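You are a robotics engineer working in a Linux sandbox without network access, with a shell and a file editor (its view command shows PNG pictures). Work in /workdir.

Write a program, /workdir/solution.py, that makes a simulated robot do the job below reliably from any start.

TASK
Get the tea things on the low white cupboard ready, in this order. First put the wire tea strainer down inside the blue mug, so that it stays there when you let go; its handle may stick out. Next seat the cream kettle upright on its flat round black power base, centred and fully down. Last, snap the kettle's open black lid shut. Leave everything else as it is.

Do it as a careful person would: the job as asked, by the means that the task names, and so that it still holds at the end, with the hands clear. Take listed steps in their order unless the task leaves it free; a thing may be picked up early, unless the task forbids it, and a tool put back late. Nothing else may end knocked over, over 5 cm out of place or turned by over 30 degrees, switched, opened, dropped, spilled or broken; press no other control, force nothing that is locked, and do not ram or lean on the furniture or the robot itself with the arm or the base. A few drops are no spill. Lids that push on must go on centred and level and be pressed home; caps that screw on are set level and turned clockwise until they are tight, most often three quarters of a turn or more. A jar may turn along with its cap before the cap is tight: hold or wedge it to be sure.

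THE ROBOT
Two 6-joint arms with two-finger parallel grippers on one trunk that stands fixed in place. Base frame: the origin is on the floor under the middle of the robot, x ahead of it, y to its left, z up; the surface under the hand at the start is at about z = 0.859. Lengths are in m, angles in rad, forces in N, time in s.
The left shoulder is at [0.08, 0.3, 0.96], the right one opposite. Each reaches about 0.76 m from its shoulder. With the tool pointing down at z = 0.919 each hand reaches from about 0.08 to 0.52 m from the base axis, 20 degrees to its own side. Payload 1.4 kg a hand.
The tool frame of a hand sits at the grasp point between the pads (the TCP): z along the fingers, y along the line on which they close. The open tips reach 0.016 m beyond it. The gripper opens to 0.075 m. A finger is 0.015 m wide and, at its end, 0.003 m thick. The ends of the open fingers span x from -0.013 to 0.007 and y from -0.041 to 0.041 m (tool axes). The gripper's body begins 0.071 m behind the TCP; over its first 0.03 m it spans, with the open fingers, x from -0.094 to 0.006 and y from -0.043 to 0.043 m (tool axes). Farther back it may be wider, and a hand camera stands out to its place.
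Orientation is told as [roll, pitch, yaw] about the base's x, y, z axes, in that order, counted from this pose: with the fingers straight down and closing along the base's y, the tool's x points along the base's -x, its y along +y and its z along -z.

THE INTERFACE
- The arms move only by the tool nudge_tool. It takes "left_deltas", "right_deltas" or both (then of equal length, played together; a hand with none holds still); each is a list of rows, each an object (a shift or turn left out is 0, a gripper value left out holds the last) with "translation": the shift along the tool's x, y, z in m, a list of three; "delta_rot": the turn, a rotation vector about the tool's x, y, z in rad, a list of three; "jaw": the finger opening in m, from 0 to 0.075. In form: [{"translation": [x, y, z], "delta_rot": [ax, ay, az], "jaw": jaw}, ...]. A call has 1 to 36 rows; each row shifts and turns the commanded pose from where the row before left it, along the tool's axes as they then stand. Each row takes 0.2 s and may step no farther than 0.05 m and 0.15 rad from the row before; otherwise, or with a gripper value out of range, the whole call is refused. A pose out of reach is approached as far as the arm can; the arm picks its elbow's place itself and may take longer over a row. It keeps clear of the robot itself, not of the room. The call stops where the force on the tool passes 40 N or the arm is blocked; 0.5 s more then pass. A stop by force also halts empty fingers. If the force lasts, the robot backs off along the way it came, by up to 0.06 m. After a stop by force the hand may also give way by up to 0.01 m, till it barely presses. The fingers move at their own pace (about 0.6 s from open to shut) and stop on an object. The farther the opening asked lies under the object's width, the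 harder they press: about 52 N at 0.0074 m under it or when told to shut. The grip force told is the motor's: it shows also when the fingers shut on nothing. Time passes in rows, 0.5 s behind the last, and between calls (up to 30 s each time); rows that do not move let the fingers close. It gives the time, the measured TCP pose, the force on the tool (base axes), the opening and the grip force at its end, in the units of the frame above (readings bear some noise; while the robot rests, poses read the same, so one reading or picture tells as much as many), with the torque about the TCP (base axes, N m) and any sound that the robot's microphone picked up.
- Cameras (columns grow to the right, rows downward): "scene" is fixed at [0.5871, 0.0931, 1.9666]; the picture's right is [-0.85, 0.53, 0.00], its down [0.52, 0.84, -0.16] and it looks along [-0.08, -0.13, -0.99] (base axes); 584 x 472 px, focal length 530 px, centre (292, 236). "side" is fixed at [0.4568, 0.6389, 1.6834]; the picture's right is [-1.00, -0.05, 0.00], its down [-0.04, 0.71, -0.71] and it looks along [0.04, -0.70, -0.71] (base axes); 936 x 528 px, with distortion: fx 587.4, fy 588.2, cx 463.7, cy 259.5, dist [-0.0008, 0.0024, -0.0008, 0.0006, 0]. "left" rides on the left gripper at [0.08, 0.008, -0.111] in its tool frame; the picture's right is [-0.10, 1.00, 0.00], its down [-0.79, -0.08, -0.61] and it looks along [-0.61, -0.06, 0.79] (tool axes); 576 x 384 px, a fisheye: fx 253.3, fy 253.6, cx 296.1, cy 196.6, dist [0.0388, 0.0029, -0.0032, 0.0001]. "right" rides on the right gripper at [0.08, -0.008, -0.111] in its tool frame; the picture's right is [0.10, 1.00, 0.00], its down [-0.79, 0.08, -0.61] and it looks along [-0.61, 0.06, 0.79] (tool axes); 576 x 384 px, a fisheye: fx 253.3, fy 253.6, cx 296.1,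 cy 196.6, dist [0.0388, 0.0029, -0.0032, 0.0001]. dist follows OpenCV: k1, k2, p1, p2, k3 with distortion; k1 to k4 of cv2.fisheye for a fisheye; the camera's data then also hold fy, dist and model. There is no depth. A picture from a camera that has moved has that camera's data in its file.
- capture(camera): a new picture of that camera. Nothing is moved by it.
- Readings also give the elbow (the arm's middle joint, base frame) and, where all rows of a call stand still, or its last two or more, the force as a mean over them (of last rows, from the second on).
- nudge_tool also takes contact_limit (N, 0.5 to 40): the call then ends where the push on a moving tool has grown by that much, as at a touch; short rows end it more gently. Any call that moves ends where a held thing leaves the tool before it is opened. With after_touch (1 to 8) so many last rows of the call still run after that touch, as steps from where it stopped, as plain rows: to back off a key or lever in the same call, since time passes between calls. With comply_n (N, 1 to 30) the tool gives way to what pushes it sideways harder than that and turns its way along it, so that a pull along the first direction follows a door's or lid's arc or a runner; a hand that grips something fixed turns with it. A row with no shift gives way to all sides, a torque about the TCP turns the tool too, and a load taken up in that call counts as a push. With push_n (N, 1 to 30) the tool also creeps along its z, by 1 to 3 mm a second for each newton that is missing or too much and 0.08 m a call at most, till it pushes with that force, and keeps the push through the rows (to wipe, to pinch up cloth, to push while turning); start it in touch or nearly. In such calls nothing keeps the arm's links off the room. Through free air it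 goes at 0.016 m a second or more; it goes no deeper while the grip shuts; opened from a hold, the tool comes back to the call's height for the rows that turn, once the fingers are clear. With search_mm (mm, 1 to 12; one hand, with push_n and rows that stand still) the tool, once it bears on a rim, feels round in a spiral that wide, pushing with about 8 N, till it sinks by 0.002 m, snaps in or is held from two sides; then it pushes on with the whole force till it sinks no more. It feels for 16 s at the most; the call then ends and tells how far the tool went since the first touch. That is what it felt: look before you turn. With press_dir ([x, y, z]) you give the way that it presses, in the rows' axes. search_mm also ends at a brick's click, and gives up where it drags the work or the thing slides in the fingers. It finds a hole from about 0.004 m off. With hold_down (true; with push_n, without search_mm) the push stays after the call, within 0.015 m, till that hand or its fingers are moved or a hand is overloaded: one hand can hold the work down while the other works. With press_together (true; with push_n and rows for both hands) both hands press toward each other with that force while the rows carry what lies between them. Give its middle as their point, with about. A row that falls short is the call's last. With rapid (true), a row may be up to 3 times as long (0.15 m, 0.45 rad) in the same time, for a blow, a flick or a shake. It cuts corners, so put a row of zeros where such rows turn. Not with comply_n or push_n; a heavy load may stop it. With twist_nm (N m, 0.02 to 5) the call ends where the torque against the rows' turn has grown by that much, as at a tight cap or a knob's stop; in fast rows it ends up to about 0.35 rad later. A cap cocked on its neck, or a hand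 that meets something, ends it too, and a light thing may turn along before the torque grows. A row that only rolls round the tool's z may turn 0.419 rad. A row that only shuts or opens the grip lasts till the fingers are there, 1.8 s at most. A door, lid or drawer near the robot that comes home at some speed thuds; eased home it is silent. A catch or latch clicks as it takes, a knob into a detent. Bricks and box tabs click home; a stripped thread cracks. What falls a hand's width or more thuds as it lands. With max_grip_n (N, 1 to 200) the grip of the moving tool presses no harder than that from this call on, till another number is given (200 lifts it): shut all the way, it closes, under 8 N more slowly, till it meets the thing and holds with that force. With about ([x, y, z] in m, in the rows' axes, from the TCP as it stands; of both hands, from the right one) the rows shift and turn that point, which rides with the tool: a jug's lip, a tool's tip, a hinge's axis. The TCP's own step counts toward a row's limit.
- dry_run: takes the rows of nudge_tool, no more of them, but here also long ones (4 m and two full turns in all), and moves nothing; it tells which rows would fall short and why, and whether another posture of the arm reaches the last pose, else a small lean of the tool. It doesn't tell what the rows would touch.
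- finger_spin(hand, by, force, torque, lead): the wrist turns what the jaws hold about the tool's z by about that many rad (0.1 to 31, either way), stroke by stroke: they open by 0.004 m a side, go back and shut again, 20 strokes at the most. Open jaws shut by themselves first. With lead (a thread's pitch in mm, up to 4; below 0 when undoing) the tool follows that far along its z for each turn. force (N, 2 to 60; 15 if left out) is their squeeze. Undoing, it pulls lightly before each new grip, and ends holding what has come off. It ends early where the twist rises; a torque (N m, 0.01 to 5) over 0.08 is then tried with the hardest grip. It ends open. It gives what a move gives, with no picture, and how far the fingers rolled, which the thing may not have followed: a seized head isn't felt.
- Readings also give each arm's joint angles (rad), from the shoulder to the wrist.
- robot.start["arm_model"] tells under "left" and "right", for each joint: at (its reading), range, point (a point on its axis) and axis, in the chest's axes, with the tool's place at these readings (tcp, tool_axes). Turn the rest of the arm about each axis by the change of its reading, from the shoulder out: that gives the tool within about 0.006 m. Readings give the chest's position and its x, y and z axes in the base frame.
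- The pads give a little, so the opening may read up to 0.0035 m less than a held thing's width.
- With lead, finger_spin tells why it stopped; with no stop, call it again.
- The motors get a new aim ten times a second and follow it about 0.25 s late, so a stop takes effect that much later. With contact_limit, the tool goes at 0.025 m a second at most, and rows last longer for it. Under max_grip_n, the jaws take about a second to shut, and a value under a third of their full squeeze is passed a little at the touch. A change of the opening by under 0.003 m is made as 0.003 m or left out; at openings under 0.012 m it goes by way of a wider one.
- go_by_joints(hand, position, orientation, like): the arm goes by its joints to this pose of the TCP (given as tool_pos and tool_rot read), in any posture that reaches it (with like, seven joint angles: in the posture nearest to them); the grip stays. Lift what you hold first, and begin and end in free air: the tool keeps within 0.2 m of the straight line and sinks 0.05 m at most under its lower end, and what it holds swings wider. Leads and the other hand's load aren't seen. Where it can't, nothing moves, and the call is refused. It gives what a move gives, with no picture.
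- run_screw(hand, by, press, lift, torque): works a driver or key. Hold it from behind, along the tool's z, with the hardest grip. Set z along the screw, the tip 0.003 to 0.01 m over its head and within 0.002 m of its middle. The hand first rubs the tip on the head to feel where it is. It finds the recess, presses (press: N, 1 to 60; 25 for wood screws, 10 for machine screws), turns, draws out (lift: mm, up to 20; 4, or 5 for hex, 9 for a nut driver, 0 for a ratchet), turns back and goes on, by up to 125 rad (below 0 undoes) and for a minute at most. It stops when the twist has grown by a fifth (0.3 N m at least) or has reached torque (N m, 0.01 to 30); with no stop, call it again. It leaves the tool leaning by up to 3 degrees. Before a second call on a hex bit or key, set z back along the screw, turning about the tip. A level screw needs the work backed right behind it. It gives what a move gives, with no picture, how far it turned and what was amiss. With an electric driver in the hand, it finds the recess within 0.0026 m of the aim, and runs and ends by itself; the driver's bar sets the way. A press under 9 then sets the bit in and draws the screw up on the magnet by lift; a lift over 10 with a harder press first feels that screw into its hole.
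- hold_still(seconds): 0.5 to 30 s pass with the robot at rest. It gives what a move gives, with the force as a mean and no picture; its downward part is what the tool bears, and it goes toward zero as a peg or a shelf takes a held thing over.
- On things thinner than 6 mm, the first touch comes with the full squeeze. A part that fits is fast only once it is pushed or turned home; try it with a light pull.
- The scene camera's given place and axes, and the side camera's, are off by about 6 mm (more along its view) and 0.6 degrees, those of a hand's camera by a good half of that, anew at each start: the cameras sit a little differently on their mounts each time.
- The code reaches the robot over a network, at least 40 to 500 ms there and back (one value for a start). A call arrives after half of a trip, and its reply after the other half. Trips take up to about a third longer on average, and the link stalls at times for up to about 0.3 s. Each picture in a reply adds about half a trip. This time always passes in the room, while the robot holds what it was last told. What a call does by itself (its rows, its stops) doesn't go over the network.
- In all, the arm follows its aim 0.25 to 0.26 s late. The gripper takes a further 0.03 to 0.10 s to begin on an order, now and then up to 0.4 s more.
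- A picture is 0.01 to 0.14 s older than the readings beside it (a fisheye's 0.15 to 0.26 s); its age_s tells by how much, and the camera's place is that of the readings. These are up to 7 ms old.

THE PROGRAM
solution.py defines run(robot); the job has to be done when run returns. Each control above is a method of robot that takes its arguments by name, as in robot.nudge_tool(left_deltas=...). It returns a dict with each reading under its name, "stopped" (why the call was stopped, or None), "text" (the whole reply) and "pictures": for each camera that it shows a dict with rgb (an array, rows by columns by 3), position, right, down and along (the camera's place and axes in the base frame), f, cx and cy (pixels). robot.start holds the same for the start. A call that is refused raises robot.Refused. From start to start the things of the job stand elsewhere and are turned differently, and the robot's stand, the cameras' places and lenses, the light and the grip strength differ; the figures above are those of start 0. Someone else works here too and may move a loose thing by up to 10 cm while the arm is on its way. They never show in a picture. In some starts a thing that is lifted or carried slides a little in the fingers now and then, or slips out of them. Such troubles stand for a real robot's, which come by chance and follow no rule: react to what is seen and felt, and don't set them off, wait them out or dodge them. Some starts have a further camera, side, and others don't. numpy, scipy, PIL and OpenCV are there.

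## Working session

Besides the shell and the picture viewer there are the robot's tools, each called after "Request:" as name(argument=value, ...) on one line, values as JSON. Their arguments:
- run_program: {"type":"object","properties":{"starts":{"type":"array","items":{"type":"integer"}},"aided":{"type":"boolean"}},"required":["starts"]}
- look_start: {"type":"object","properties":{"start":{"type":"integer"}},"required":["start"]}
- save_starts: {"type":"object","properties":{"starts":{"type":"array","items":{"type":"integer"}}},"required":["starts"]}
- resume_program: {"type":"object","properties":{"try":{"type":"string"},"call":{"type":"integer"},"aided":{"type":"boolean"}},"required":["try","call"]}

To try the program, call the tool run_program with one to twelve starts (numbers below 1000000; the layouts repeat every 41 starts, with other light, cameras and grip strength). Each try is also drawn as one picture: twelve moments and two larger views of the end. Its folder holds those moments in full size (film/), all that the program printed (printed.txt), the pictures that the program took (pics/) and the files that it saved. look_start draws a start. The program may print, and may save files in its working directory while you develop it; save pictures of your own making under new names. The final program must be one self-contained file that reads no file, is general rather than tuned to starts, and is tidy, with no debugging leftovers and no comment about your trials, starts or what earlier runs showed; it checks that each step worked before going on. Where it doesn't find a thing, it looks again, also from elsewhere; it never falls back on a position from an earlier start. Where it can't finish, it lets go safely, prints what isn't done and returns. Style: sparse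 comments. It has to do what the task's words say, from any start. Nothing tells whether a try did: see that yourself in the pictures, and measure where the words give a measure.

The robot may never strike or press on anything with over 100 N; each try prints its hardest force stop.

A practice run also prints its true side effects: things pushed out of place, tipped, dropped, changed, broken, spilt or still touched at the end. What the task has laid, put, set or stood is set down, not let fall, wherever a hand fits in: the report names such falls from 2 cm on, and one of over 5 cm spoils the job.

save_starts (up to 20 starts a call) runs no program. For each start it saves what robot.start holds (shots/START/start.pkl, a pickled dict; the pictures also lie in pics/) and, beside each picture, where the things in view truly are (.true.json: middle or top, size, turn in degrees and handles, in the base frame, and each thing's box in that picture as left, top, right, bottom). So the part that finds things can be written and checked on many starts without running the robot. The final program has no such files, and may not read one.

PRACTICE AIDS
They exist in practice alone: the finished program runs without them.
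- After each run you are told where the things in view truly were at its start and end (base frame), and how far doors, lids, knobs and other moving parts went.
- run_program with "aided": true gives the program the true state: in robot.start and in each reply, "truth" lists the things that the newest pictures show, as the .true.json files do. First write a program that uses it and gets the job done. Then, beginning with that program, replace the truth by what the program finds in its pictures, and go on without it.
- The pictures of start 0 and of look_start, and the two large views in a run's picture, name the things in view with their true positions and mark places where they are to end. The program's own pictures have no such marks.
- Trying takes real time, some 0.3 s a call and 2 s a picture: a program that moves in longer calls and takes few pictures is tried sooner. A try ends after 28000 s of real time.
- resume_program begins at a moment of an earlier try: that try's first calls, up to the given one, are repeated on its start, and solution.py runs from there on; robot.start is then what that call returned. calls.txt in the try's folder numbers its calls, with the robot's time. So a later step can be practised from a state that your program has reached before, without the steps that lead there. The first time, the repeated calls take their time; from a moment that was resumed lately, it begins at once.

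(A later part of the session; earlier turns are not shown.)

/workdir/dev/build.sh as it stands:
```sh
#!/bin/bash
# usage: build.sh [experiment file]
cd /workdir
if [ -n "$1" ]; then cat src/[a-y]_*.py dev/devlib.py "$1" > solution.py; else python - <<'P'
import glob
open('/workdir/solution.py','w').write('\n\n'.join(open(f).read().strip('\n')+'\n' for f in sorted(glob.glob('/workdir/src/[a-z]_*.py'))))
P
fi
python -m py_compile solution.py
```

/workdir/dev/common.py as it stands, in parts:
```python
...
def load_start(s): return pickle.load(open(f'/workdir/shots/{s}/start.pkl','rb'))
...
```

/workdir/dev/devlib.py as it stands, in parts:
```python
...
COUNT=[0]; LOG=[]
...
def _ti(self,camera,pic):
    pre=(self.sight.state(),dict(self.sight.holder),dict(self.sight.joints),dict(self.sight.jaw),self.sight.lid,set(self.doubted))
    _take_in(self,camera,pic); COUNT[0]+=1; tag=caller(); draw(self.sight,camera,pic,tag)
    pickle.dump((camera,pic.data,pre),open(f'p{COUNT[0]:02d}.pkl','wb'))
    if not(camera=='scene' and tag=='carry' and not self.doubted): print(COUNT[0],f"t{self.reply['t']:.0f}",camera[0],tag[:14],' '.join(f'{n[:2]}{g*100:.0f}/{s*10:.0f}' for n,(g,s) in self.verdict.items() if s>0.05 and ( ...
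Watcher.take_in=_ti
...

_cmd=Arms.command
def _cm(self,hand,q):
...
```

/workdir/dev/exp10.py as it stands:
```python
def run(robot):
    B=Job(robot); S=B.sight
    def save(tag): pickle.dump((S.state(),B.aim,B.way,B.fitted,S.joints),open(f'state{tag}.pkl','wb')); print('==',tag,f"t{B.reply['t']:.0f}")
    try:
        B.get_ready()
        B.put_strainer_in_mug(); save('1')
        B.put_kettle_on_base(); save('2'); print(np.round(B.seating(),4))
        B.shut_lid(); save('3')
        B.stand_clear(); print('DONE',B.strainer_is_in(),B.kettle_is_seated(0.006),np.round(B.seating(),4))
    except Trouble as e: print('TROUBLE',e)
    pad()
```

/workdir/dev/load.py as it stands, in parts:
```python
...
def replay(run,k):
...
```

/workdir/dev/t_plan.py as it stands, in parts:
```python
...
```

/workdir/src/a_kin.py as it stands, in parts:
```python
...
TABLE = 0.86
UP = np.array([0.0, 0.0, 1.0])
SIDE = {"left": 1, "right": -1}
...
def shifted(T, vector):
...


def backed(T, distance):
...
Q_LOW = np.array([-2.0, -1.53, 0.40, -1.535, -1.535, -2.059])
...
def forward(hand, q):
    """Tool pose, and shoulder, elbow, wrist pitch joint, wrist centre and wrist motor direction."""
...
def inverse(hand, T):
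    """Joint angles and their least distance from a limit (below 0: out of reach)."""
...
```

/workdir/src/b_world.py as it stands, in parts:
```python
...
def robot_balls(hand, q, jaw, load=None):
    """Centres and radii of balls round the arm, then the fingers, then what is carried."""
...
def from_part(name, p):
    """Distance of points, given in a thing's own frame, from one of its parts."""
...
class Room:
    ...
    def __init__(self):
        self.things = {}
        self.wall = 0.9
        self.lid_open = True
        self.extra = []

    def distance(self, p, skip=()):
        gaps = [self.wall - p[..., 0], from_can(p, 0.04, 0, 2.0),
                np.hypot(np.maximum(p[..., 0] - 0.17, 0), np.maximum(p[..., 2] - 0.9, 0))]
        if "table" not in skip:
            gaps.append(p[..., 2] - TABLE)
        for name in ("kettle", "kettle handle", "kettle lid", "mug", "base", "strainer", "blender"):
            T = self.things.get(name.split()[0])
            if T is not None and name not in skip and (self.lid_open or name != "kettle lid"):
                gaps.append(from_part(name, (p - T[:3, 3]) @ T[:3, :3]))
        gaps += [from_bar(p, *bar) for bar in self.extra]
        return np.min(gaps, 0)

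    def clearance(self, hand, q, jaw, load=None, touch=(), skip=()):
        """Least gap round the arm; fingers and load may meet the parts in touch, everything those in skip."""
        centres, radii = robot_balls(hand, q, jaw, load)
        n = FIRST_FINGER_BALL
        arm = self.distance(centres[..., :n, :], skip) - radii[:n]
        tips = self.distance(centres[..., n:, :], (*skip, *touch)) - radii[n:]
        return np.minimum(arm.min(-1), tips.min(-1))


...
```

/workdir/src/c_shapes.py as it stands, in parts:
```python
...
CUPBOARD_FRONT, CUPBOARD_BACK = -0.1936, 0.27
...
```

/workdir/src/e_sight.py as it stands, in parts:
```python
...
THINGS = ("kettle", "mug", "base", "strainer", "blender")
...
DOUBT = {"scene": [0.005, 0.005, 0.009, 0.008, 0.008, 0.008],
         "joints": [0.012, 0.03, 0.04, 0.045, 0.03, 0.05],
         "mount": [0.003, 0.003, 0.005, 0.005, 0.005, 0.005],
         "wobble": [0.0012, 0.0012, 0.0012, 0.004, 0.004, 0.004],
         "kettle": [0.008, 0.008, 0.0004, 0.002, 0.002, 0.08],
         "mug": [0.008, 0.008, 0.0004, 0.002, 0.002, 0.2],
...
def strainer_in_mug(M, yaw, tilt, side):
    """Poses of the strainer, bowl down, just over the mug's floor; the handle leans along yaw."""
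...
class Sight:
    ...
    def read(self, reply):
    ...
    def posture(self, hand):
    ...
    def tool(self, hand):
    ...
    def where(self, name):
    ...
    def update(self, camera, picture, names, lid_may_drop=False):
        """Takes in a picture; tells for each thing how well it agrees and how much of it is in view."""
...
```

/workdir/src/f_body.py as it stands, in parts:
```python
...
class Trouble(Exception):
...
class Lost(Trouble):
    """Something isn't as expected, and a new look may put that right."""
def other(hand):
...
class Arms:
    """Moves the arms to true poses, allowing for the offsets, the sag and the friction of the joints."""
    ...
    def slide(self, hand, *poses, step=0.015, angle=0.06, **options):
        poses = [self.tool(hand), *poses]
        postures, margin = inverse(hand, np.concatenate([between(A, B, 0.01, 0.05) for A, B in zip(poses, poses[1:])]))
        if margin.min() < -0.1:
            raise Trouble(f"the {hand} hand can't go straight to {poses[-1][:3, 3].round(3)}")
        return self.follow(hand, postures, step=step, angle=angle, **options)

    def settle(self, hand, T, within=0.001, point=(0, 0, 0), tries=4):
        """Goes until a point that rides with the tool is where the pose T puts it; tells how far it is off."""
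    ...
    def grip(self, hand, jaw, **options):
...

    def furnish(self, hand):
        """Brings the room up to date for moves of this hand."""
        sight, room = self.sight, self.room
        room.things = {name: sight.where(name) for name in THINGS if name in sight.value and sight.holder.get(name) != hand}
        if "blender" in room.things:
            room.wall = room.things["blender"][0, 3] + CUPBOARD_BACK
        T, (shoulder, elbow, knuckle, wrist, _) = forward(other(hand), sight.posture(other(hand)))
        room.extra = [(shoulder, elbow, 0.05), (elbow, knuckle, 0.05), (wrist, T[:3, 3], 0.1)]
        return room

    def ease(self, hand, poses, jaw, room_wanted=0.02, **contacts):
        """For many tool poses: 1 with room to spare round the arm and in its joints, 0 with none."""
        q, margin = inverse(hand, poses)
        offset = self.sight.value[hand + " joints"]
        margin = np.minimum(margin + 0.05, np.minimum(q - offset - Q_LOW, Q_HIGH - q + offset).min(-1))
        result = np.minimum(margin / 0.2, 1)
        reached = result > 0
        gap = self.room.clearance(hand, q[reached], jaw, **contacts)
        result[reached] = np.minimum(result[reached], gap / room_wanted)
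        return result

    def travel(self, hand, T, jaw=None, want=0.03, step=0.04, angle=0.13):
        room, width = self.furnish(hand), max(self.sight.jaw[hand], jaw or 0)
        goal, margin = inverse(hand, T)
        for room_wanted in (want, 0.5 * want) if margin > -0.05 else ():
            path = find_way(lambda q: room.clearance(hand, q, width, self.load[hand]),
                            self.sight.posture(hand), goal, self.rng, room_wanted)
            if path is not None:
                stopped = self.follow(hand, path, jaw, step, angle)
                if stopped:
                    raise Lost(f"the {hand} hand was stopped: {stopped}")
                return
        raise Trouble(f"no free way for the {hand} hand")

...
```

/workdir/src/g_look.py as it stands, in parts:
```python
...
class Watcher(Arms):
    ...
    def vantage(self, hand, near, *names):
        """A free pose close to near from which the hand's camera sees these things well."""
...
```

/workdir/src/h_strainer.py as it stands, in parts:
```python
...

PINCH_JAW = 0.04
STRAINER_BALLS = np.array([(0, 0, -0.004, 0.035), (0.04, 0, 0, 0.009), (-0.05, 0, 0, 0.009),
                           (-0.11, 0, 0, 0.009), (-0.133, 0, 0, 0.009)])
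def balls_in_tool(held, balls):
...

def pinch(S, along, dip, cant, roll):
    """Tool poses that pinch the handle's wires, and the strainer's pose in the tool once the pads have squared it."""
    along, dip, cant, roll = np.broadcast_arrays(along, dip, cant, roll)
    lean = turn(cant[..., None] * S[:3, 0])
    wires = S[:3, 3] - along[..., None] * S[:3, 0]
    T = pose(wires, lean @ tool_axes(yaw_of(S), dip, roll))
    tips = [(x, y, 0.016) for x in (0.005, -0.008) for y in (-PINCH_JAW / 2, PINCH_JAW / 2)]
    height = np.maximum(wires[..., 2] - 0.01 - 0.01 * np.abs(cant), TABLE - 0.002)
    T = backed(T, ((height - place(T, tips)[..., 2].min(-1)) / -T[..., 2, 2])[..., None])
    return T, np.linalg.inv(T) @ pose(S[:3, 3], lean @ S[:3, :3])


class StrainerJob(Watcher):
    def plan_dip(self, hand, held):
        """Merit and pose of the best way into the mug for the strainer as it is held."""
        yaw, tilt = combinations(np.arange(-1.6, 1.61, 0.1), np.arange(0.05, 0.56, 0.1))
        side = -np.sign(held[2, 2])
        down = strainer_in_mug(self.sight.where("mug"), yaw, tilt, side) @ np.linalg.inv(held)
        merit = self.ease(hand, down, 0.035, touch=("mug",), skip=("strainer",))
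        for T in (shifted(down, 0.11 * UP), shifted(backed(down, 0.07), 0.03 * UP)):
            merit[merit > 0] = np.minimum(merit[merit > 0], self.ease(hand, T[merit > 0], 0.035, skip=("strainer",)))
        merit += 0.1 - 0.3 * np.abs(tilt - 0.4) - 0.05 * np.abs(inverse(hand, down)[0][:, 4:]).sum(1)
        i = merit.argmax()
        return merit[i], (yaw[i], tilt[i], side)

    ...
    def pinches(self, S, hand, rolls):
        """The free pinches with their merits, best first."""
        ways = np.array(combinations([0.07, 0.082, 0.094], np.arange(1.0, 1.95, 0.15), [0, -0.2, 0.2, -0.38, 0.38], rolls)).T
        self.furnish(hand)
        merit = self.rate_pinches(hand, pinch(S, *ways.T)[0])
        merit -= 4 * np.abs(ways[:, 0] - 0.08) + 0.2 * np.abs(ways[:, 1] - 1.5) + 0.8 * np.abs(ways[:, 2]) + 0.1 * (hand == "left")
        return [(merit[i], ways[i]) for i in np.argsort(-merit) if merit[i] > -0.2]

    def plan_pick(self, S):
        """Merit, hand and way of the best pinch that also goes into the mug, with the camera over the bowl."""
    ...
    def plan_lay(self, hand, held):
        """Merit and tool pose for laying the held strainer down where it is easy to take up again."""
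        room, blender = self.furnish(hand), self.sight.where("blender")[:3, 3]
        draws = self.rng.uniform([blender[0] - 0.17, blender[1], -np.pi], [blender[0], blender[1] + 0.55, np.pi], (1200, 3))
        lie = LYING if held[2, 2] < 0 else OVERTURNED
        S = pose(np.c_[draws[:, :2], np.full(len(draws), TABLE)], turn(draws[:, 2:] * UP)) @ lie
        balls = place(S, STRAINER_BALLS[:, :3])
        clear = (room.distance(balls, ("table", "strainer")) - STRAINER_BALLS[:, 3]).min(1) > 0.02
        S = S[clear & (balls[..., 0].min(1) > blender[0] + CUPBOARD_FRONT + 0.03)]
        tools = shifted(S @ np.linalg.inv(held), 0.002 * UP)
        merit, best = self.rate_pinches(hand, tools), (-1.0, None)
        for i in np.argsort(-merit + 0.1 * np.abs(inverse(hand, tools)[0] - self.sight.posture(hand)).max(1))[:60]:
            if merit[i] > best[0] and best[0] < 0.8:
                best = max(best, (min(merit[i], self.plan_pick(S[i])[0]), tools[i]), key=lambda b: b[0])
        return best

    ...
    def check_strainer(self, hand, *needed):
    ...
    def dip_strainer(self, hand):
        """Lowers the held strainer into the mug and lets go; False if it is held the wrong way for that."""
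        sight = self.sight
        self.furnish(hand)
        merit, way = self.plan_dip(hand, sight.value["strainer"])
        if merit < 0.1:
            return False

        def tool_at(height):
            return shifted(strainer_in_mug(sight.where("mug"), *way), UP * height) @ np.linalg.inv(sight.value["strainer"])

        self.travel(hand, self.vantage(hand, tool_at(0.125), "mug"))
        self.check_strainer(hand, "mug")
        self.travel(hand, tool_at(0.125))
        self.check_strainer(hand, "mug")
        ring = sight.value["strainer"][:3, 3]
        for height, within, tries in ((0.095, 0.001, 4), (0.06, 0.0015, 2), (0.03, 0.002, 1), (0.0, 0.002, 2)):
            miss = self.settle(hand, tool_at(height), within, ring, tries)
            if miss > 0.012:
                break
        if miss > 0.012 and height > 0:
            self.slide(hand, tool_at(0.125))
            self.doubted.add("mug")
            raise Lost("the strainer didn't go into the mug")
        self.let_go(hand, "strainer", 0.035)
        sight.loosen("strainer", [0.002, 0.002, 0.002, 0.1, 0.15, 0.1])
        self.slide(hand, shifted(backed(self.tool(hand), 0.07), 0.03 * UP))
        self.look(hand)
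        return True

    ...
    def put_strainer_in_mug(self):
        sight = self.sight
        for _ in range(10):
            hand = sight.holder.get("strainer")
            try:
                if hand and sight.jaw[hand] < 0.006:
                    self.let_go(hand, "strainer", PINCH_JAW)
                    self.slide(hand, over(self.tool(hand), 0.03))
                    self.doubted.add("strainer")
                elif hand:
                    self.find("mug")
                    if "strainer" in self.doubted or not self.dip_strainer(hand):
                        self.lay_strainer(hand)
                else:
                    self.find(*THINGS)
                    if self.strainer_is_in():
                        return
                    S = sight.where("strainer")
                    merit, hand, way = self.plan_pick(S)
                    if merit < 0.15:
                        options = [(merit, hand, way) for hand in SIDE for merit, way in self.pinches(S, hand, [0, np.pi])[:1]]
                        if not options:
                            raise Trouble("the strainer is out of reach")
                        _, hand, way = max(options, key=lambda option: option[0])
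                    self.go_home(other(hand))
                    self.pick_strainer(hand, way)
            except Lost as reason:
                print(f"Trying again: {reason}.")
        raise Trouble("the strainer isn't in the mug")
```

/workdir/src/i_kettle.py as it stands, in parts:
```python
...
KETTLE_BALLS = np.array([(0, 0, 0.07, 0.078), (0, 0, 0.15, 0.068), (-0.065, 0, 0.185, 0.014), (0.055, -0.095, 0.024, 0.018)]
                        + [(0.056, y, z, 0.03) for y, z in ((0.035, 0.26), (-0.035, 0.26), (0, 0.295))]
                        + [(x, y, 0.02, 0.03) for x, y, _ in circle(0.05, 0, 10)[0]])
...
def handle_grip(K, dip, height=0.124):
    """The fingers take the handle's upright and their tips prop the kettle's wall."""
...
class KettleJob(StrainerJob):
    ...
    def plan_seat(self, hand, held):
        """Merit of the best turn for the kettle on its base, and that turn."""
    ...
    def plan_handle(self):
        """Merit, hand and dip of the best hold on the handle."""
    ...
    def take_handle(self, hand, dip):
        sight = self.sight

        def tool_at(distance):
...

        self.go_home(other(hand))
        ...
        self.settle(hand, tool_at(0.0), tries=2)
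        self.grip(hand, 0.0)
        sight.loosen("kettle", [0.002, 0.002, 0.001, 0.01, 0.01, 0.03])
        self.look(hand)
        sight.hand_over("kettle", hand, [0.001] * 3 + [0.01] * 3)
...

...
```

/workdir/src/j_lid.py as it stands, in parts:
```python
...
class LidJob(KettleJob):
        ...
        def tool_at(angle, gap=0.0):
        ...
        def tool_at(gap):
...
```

View /tmp/m1.png

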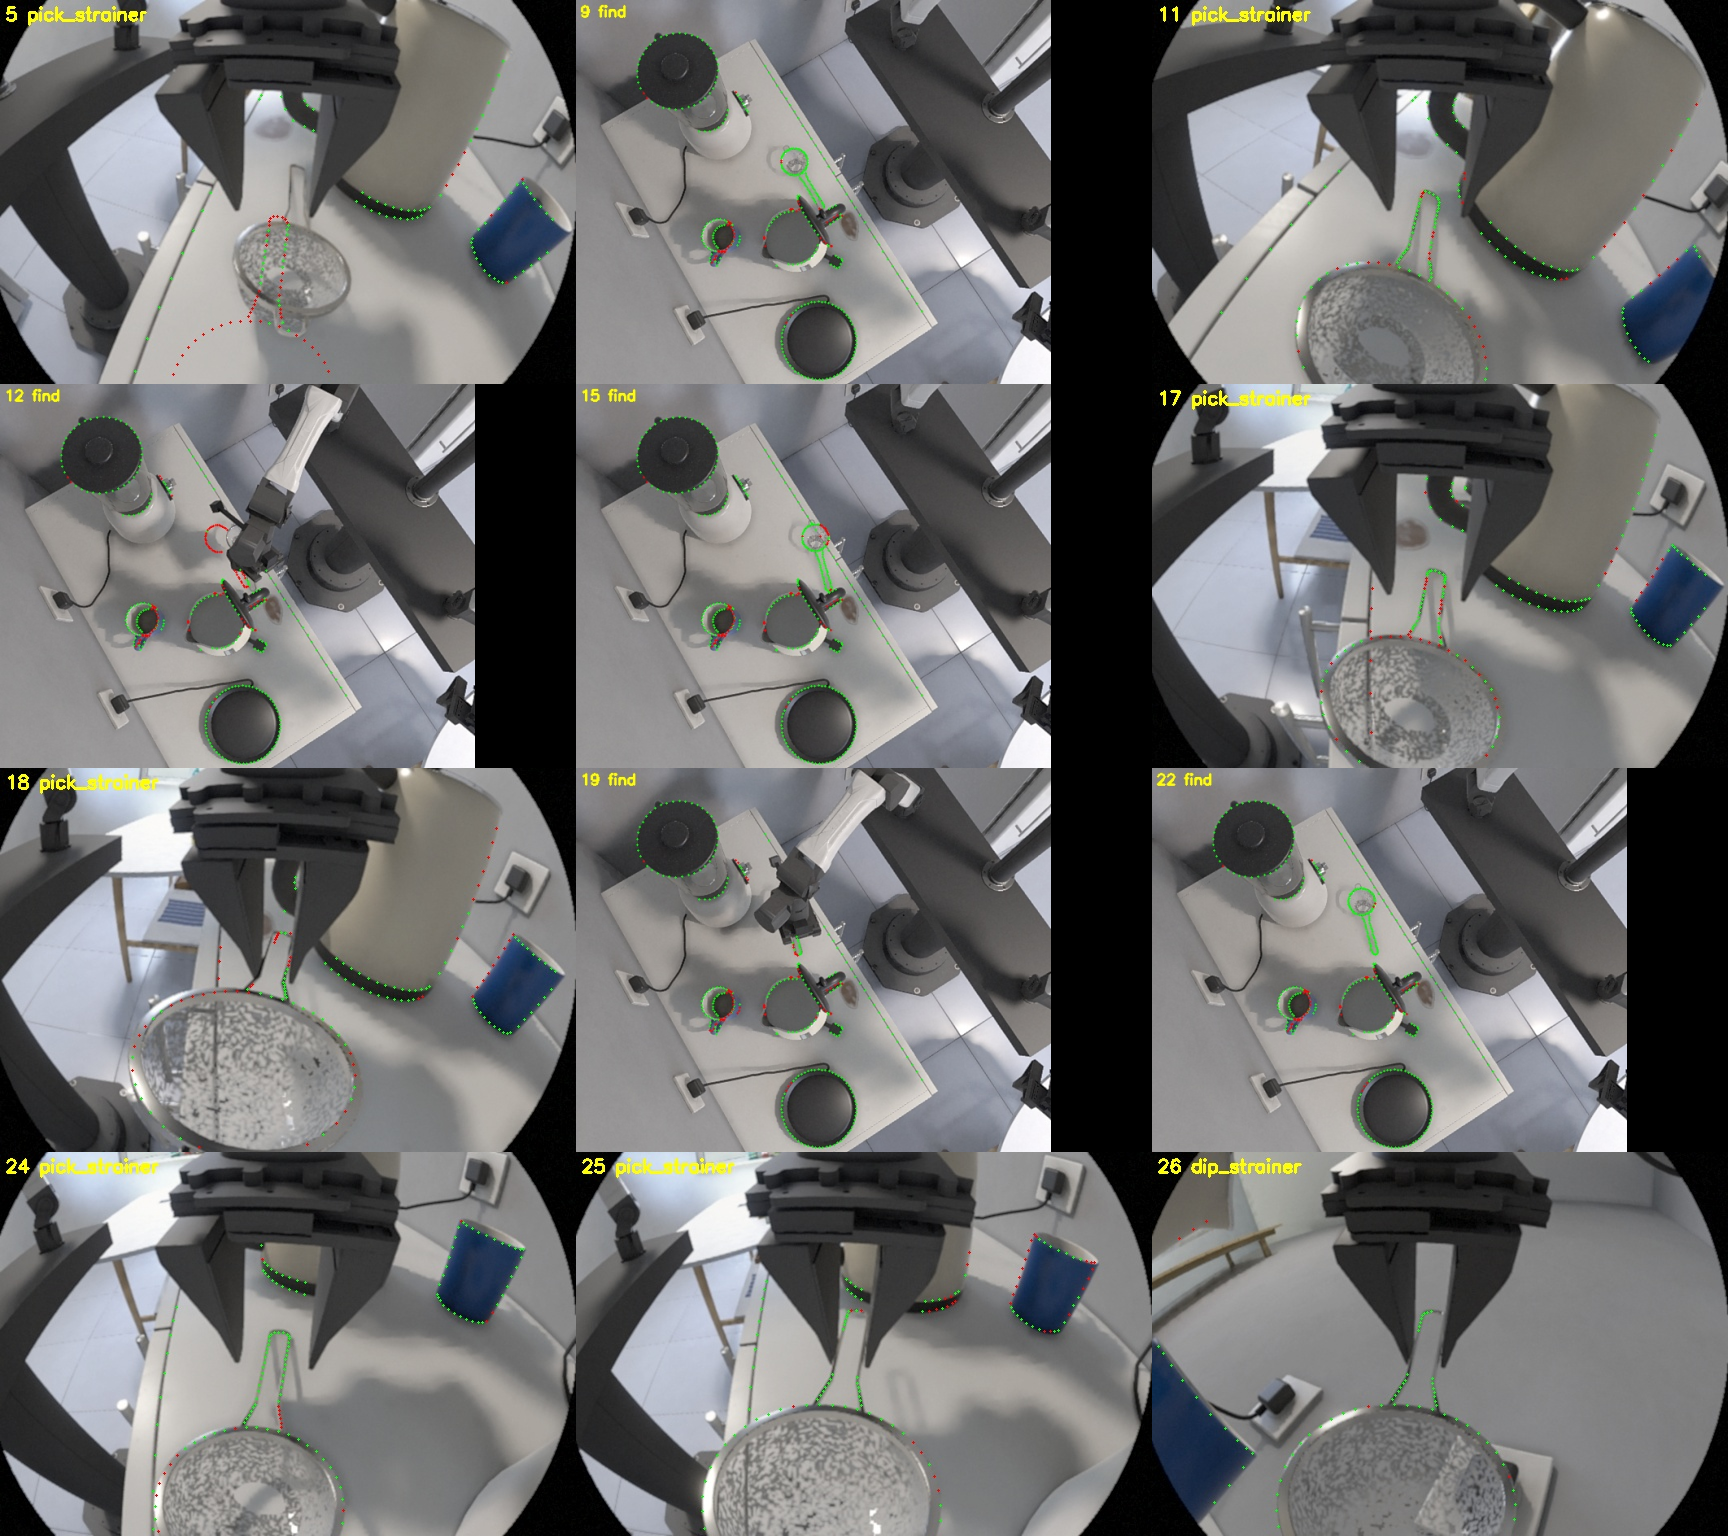

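```bash
cd /workdir; export OMP_NUM_THREADS=1
cat >> dev/load.py <<'E'
class Fake:
    def __init__(s,st): s.start=st
def rejob(run,k,cls=None):
    S,c,p=replay(run,k); S.update(c,p,[n for n in THINGS if n not in S.doubted]); B=(cls or Job)(Fake(load_start(0))); B.sight=S; B.doubted=set(); B.last[c]=p
    for n,h in S.holder.items(): B.load[h]=balls_in_tool(S.value[n],STRAINER_BALLS if n=='strainer' else KETTLE_BALLS)
    return B
def parts(B,hand,q,jaw,load=None):
    c,r=robot_balls(hand,q,jaw,load); allp=("kettle","kettle handle","kettle lid","mug","base","strainer","blender"); o={}
    g=B.room.distance(c,allp+('table',))-r; o['room']=(round(g.min(),3),int(g.argmin())); o['table']=round((c[:,2]-r-TABLE).min(),3)
    for n in allp:
        T=B.room.things.get(n.split()[0])
        if T is not None:
            g=from_part(n,(c-T[:3,3])@T[:3,:3])-r
            if g.min()<0.03: o[n]=(round(g.min(),3),int(g.argmin()))
    return {k:(tuple(map(float,v)) if type(v)==tuple else float(v)) for k,v in o.items()}
E
cat > /tmp/t.py <<'P'
exec(open('/workdir/dev/load.py').read())
B=rejob('027_start0',9); S=B.sight.where('strainer'); print(S[:3,3],B.plan_pick(S)); 
for h in SIDE: print(h,B.pinches(S,h,[0,np.pi])[:3])
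for k in (25,26):
    B=rejob('027_start0',k); s=B.sight; B.furnish('right'); m,way=B.plan_dip('right',s.value['strainer']); print(k,m,way)
    if k==25: w0=way
    T=shifted(strainer_in_mug(s.where('mug'),*w0),UP*0.125)@np.linalg.inv(s.value['strainer']); q,mg=inverse('right',T); print(q,mg,parts(B,'right',q,0.017,B.load['right']))
    print('now',s.posture('right'),parts(B,'right',s.posture('right'),0.017,B.load['right']))
B=rejob('027_start4',10); s=B.sight; print(B.plan_handle()); K=s.where('kettle')
for h in SIDE:
    B.furnish(h)
    for dip in (0.56,0.48,0.4):
        T=handle_grip(K,dip)
        print(h,dip,[ (inverse(h,X)[1].round(2),parts(B,h,inverse(h,X)[0],0.06)) for X in (T,backed(T,.075))][1],B.plan_seat(h,np.linalg.inv(T)@K)[0].round(2))
P
python /tmp/t.py
```

```text
[ 0.498  -0.1434  0.8925] (np.float64(0.1501150028574563), 'right', array([0.082 , 1.9   , 0.38  , 3.1416]))
left []
right [(np.float64(0.8789034645078473), array([0.07, 1.9 , 0.  , 0.  ])), (np.float64(0.752), array([0.082, 1.9  , 0.2  , 0.   ])), (np.float64(0.7200000000000001), array([0.07, 1.9 , 0.2 , 0.  ]))]
25 0.6223105306126526 (np.float64(0.4000000000000017), np.float64(0.35000000000000003), np.float64(1.0))
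[ 0.3129  1.2026  0.24    0.0745  0.0457 -0.0167] -0.16000000000000003 {'room': (0.071, 0.0), 'table': 0.108}
now [ 0.3575  0.8392  0.8561  1.345   0.1497 -0.9136] {'room': (0.108, 0.0), 'table': 0.035}
26 0.5284828466662493 (np.float64(0.4000000000000017), np.float64(0.35000000000000003), np.float64(1.0))
[ 0.3133  1.2073  0.24    0.0602  0.0439 -0.0152] -0.16000000000000003 {'room': (0.07, 0.0), 'table': 0.107}
now [ 0.2071  0.9731  1.0851 -0.6592  0.0907 -0.3238] {'room': (0.087, 46.0), 'table': 0.064, 'blender': (0.029, 15.0)}
(np.float64(-0.8249481856740627), 'right', 0.56)
left 0.56 (np.float64(0.9), {'room': (-0.003, 39.0), 'table': 0.134, 'kettle handle': (0.016, 37.0)}) 1.0
left 0.48 (np.float64(0.84), {'room': (0.001, 41.0), 'table': 0.116, 'kettle handle': (0.017, 37.0)}) 1.0
left 0.4 (np.float64(0.79), {'room': (0.005, 41.0), 'table': 0.097, 'kettle handle': (0.018, 37.0)}) 1.0
right 0.56 (np.float64(0.71), {'room': (0.113, 4.0), 'table': 0.134, 'kettle handle': (0.016, 28.0)}) -0.82
right 0.48 (np.float64(0.64), {'room': (0.101, 15.0), 'table': 0.116, 'kettle handle': (0.017, 28.0)}) -0.82
right 0.4 (np.float64(0.57), {'room': (0.087, 15.0), 'table': 0.097, 'kettle handle': (0.018, 28.0)}) -0.82
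```

```bash
cd /workdir; export OMP_NUM_THREADS=1
cat > dev/ed.py <<'E'
def sub(f,a,b,n=1):
    f='/workdir/'+f if '/' in f else __import__('glob').glob(f'/workdir/src/{f}_*.py')[0]
    s=open(f).read(); assert s.count(a)==n,(f,a,s.count(a)); open(f,'w').write(s.replace(a,b))
def swap(f,start,end,new):
    f='/workdir/'+f if '/' in f else __import__('glob').glob(f'/workdir/src/{f}_*.py')[0]
    s=open(f).read(); i=s.index(start); j=s.index(end,i+1) if end else len(s); open(f,'w').write(s[:i]+new+s[j:])
E
python - <<'P'
exec(open('/workdir/dev/ed.py').read())
swap('f','    def furnish','    def ease','''    def furnish(self, hand):
        """Brings the room up to date for moves of this hand."""
        sight, room = self.sight, self.room
        room.things = {name: sight.where(name) for name in THINGS if name in sight.value and sight.holder.get(name) != hand}
        if "blender" in room.things:
            room.front, room.wall = room.things["blender"][0, 3] + np.array([CUPBOARD_FRONT, CUPBOARD_BACK])
        room.bars = []
        return room

''')
sub('f','''        result = np.minimum(margin / 0.2, 1)
''','''        result = np.minimum(np.minimum(margin / 0.2, (q[..., 2] - offset[2] - Q_LOW[2]) / 0.4), 1)
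''')
sub('f','''        goal, margin = inverse(hand, T)
''','''        tool, (shoulder, elbow, knuckle, wrist, _) = forward(other(hand), self.sight.posture(other(hand)))
        room.bars = [(shoulder, elbow, 0.05), (elbow, knuckle, 0.05), (wrist, tool[:3, 3], 0.1)]
        goal, margin = inverse(hand, T)
''')
sub('f','raise Trouble(f"no free way','raise Lost(f"no free way')
sub('f','raise Trouble(f"the {hand} hand can\'t go straight','raise Lost(f"the {hand} hand can\'t go straight')
sub('b','''        self.wall = 0.9
        self.lid_open = True
        self.extra = []''','''        self.front, self.wall = 0.3, 0.9
        self.lid_open = True
        self.bars = []''')
sub('b','in self.extra]','in self.bars]')
sub('b','''        return np.minimum(arm.min(-1), tips.min(-1))''','''        gap = np.minimum(arm.min(-1), tips.min(-1))
        # A load is kept over the cupboard.
        return gap if load is None else np.minimum(gap, centres[..., -len(load), 0] - self.front)''')
sub('h','def pinch(S, along, dip, cant, roll):','def pinch(S, along, dip, cant, roll, jaw=PINCH_JAW):')
sub('h','(-PINCH_JAW / 2, PINCH_JAW / 2)','(-jaw / 2, jaw / 2)')
sub('h','PINCH_JAW = 0.04\n','PINCH_JAW, NEAR_JAW = 0.04, 0.026\nOVER_MUG = 0.12\n')
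sub('h','shifted(down, 0.11 * UP)','shifted(down, OVER_MUG * UP)')
sub('h','[0, -0.2, 0.2, -0.38, 0.38], rolls)).T','[0, -0.17, 0.17, -0.34, 0.34], rolls)).T')
sub('h','''        merit -= 4 * np.abs(ways[:, 0] - 0.08) + 0.2 * np.abs(ways[:, 1] - 1.5) + 0.8 * np.abs(ways[:, 2]) + 0.1 * (hand == "left")
''','''        along, dip, cant, _ = ways.T
        merit -= 4 * np.abs(along - 0.08) + 0.2 * np.abs(dip - 1.5) + np.abs(cant) * (0.8 + 50 * (along - 0.07)) + 0.1 * (hand == "left")
''')
sub('h','''        self.grip(hand, 0.0)
        held = pinch(sight.where("strainer"), *way)[1]
''','''        T, held = pinch(sight.where("strainer"), *way, NEAR_JAW)
        if way[2]:
            # Leaning fingers reach lower once they are nearly shut.
            self.grip(hand, NEAR_JAW)
            self.settle(hand, T, 0.001, tries=2)
        self.grip(hand, 0.0)
''')
sub('h','''        self.travel(hand, self.vantage(hand, tool_at(0.125), "mug"))
        self.check_strainer(hand, "mug")
        self.travel(hand, tool_at(0.125))
''','''        self.travel(hand, self.vantage(hand, tool_at(OVER_MUG), "mug"))
        self.check_strainer(hand, "mug")
        self.furnish(hand)
        merit, way = self.plan_dip(hand, sight.value["strainer"])
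        if merit < 0:
            return False
        self.travel(hand, tool_at(OVER_MUG))
''')
sub('h','self.slide(hand, tool_at(0.125))','self.slide(hand, tool_at(OVER_MUG))')
sub('h','''                    if merit < 0.15:
                        options = [(merit, hand, way) for hand in SIDE for merit, way in self.pinches(S, hand, [0, np.pi])[:1]]
                        if not options:
                            raise Trouble("the strainer is out of reach")
                        _, hand, way = max(options, key=lambda option: option[0])
''','''                    for either in SIDE if merit < 0.35 else ():
                        for plain, plain_way in self.pinches(S, either, [0, np.pi])[:1]:
                            if plain - 0.3 > merit:
                                merit, hand, way = plain - 0.3, either, plain_way
                    if hand is None:
                        raise Trouble("the strainer is out of reach")
''')
sub('h','''        draws = self.rng.uniform([blender[0] - 0.17''','''        draws = self.rng.uniform([blender[0] - 0.17''')
sub('h','balls[..., 0].min(1) > blender[0] + CUPBOARD_FRONT + 0.03','balls[..., 0].min(1) > room.front + 0.03')
sub('dev/devlib.py','''_cmd=Arms.command''','''_pick=StrainerJob.pick_strainer
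def _pk(self,hand,way): print('   pinch',hand,way.round(2)); return _pick(self,hand,way)
StrainerJob.pick_strainer=_pk
_cmd=Arms.command''')
sub('dev/devlib.py','''    if not(camera=='scene' and tag=='carry' and not self.doubted):''','''    if not(camera=='scene' and tag=='carry' and not self.doubted) and tag!='get_ready' or (self.doubted and COUNT[0]>1):''')
P
sed -i 's/m<0.15/m<0.35/' dev/t_plan.py; python dev/t_plan.py
```

```text
 0 yaw -90 m0.71 r [0.09 1.75 0.  ] 0s              1 yaw -84 m0.98 r [0.08 1.45 0.  ] 0s
 2 yaw 173 m0.94 r [0.08 1.75 0.  ] 0s              3 yaw -85 m0.98 r [0.08 1.45 0.  ] 0s
 4 yaw -90 m0.80 r [0.07 1.6  0.17] 0s              5 yaw   0 m-1.00 TURN 0.98 r [0.08 1.45 0.   0.  ] 0.90 [ 0.44 -0.02] 1.6 0s
 6 yaw -90 m0.94 r [0.08 1.75 0.  ] 0s              7 yaw -90 m0.94 r [0.08 1.75 0.  ] 0s
 8 yaw -90 m0.94 r [0.08 1.75 0.  ] 0s              9 yaw -86 m0.98 r [0.08 1.45 0.  ] 0s
10 yaw  95 m0.59 r [ 0.07  1.75 -0.34] 0s          11 yaw -90 m0.94 r [0.08 1.75 0.  ] 0s
12 yaw  97 m0.68 r [ 0.07  1.45 -0.34] 0s          13 yaw -77 m0.98 r [0.08 1.45 0.  ] 0s
14 yaw -90 m0.94 r [0.08 1.75 0.  ] 0s             15 yaw -90 m0.87 r [0.07 1.75 0.  ] 0s
16 yaw  91 m0.94 r [0.08 1.75 0.  ] 0s             17 yaw  80 m0.94 r [0.08 1.6  0.  ] 0s
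18 yaw -90 m0.94 r [0.08 1.75 0.  ] 0s             19 yaw -99 m0.94 r [0.08 1.75 0.  ] 0s
20 yaw  86 m0.97 r [0.08 1.6  0.  ] 0s             21 yaw -90 m0.94 r [0.08 1.75 0.  ] 0s
22 yaw  93 m0.94 r [0.08 1.75 0.  ] 0s             23 yaw -90 m0.95 r [0.07 1.45 0.  ] 0s
24 yaw -85 m0.77 r [0.07 1.75 0.17] 0s             25 yaw  82 m0.78 r [ 0.07  1.3  -0.17] 0s
26 yaw -90 m0.86 r [0.09 1.9  0.  ] 0s             27 yaw -90 m0.94 r [0.08 1.75 0.  ] 0s
28 yaw -90 m0.94 r [0.08 1.75 0.  ] 0s             29 yaw -90 m0.86 r [0.09 1.9  0.  ] 0s
30 yaw  94 m0.90 r [0.08 1.75 0.  ] 0s             31 yaw -90 m0.86 r [0.09 1.9  0.  ] 0s
32 yaw  90 m0.97 r [0.08 1.6  0.  ] 0s             33 yaw -90 m0.94 r [0.08 1.75 0.  ] 0s
34 yaw -90 m0.94 r [0.08 1.75 0.  ] 0s             35 yaw -90 m0.94 r [0.08 1.75 0.  ] 0s
36 yaw -88 m0.97 r [0.08 1.6  0.  ] 0s             37 yaw -91 m0.94 r [0.08 1.6  0.  ] 0s
38 yaw -90 m0.68 r [0.07 1.45 0.34] 0s             39 yaw -91 m0.94 r [0.08 1.75 0.  ] 0s
```

```bash
cd /workdir; sed -i 's/B.put_strainer_in_mug(); save/B.put_strainer_in_mug(); save/' dev/exp10.py; dev/build.sh dev/exp10.py; cat > dev/sum.sh <<'E'
#!/bin/bash
for d in /workdir/runs/$1*/; do echo "== $(basename $d)"; grep -v '^$' $d/printed.txt | grep -E 'Trying|!!|TROUBLE|DONE|latch|pinch|DOUBT|^==|Error|Trace|note' | grep -v 'heard: click$' | cut -c1-${2:-120}; done
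E
chmod +x dev/sum.sh
```

```text
(no output)
```

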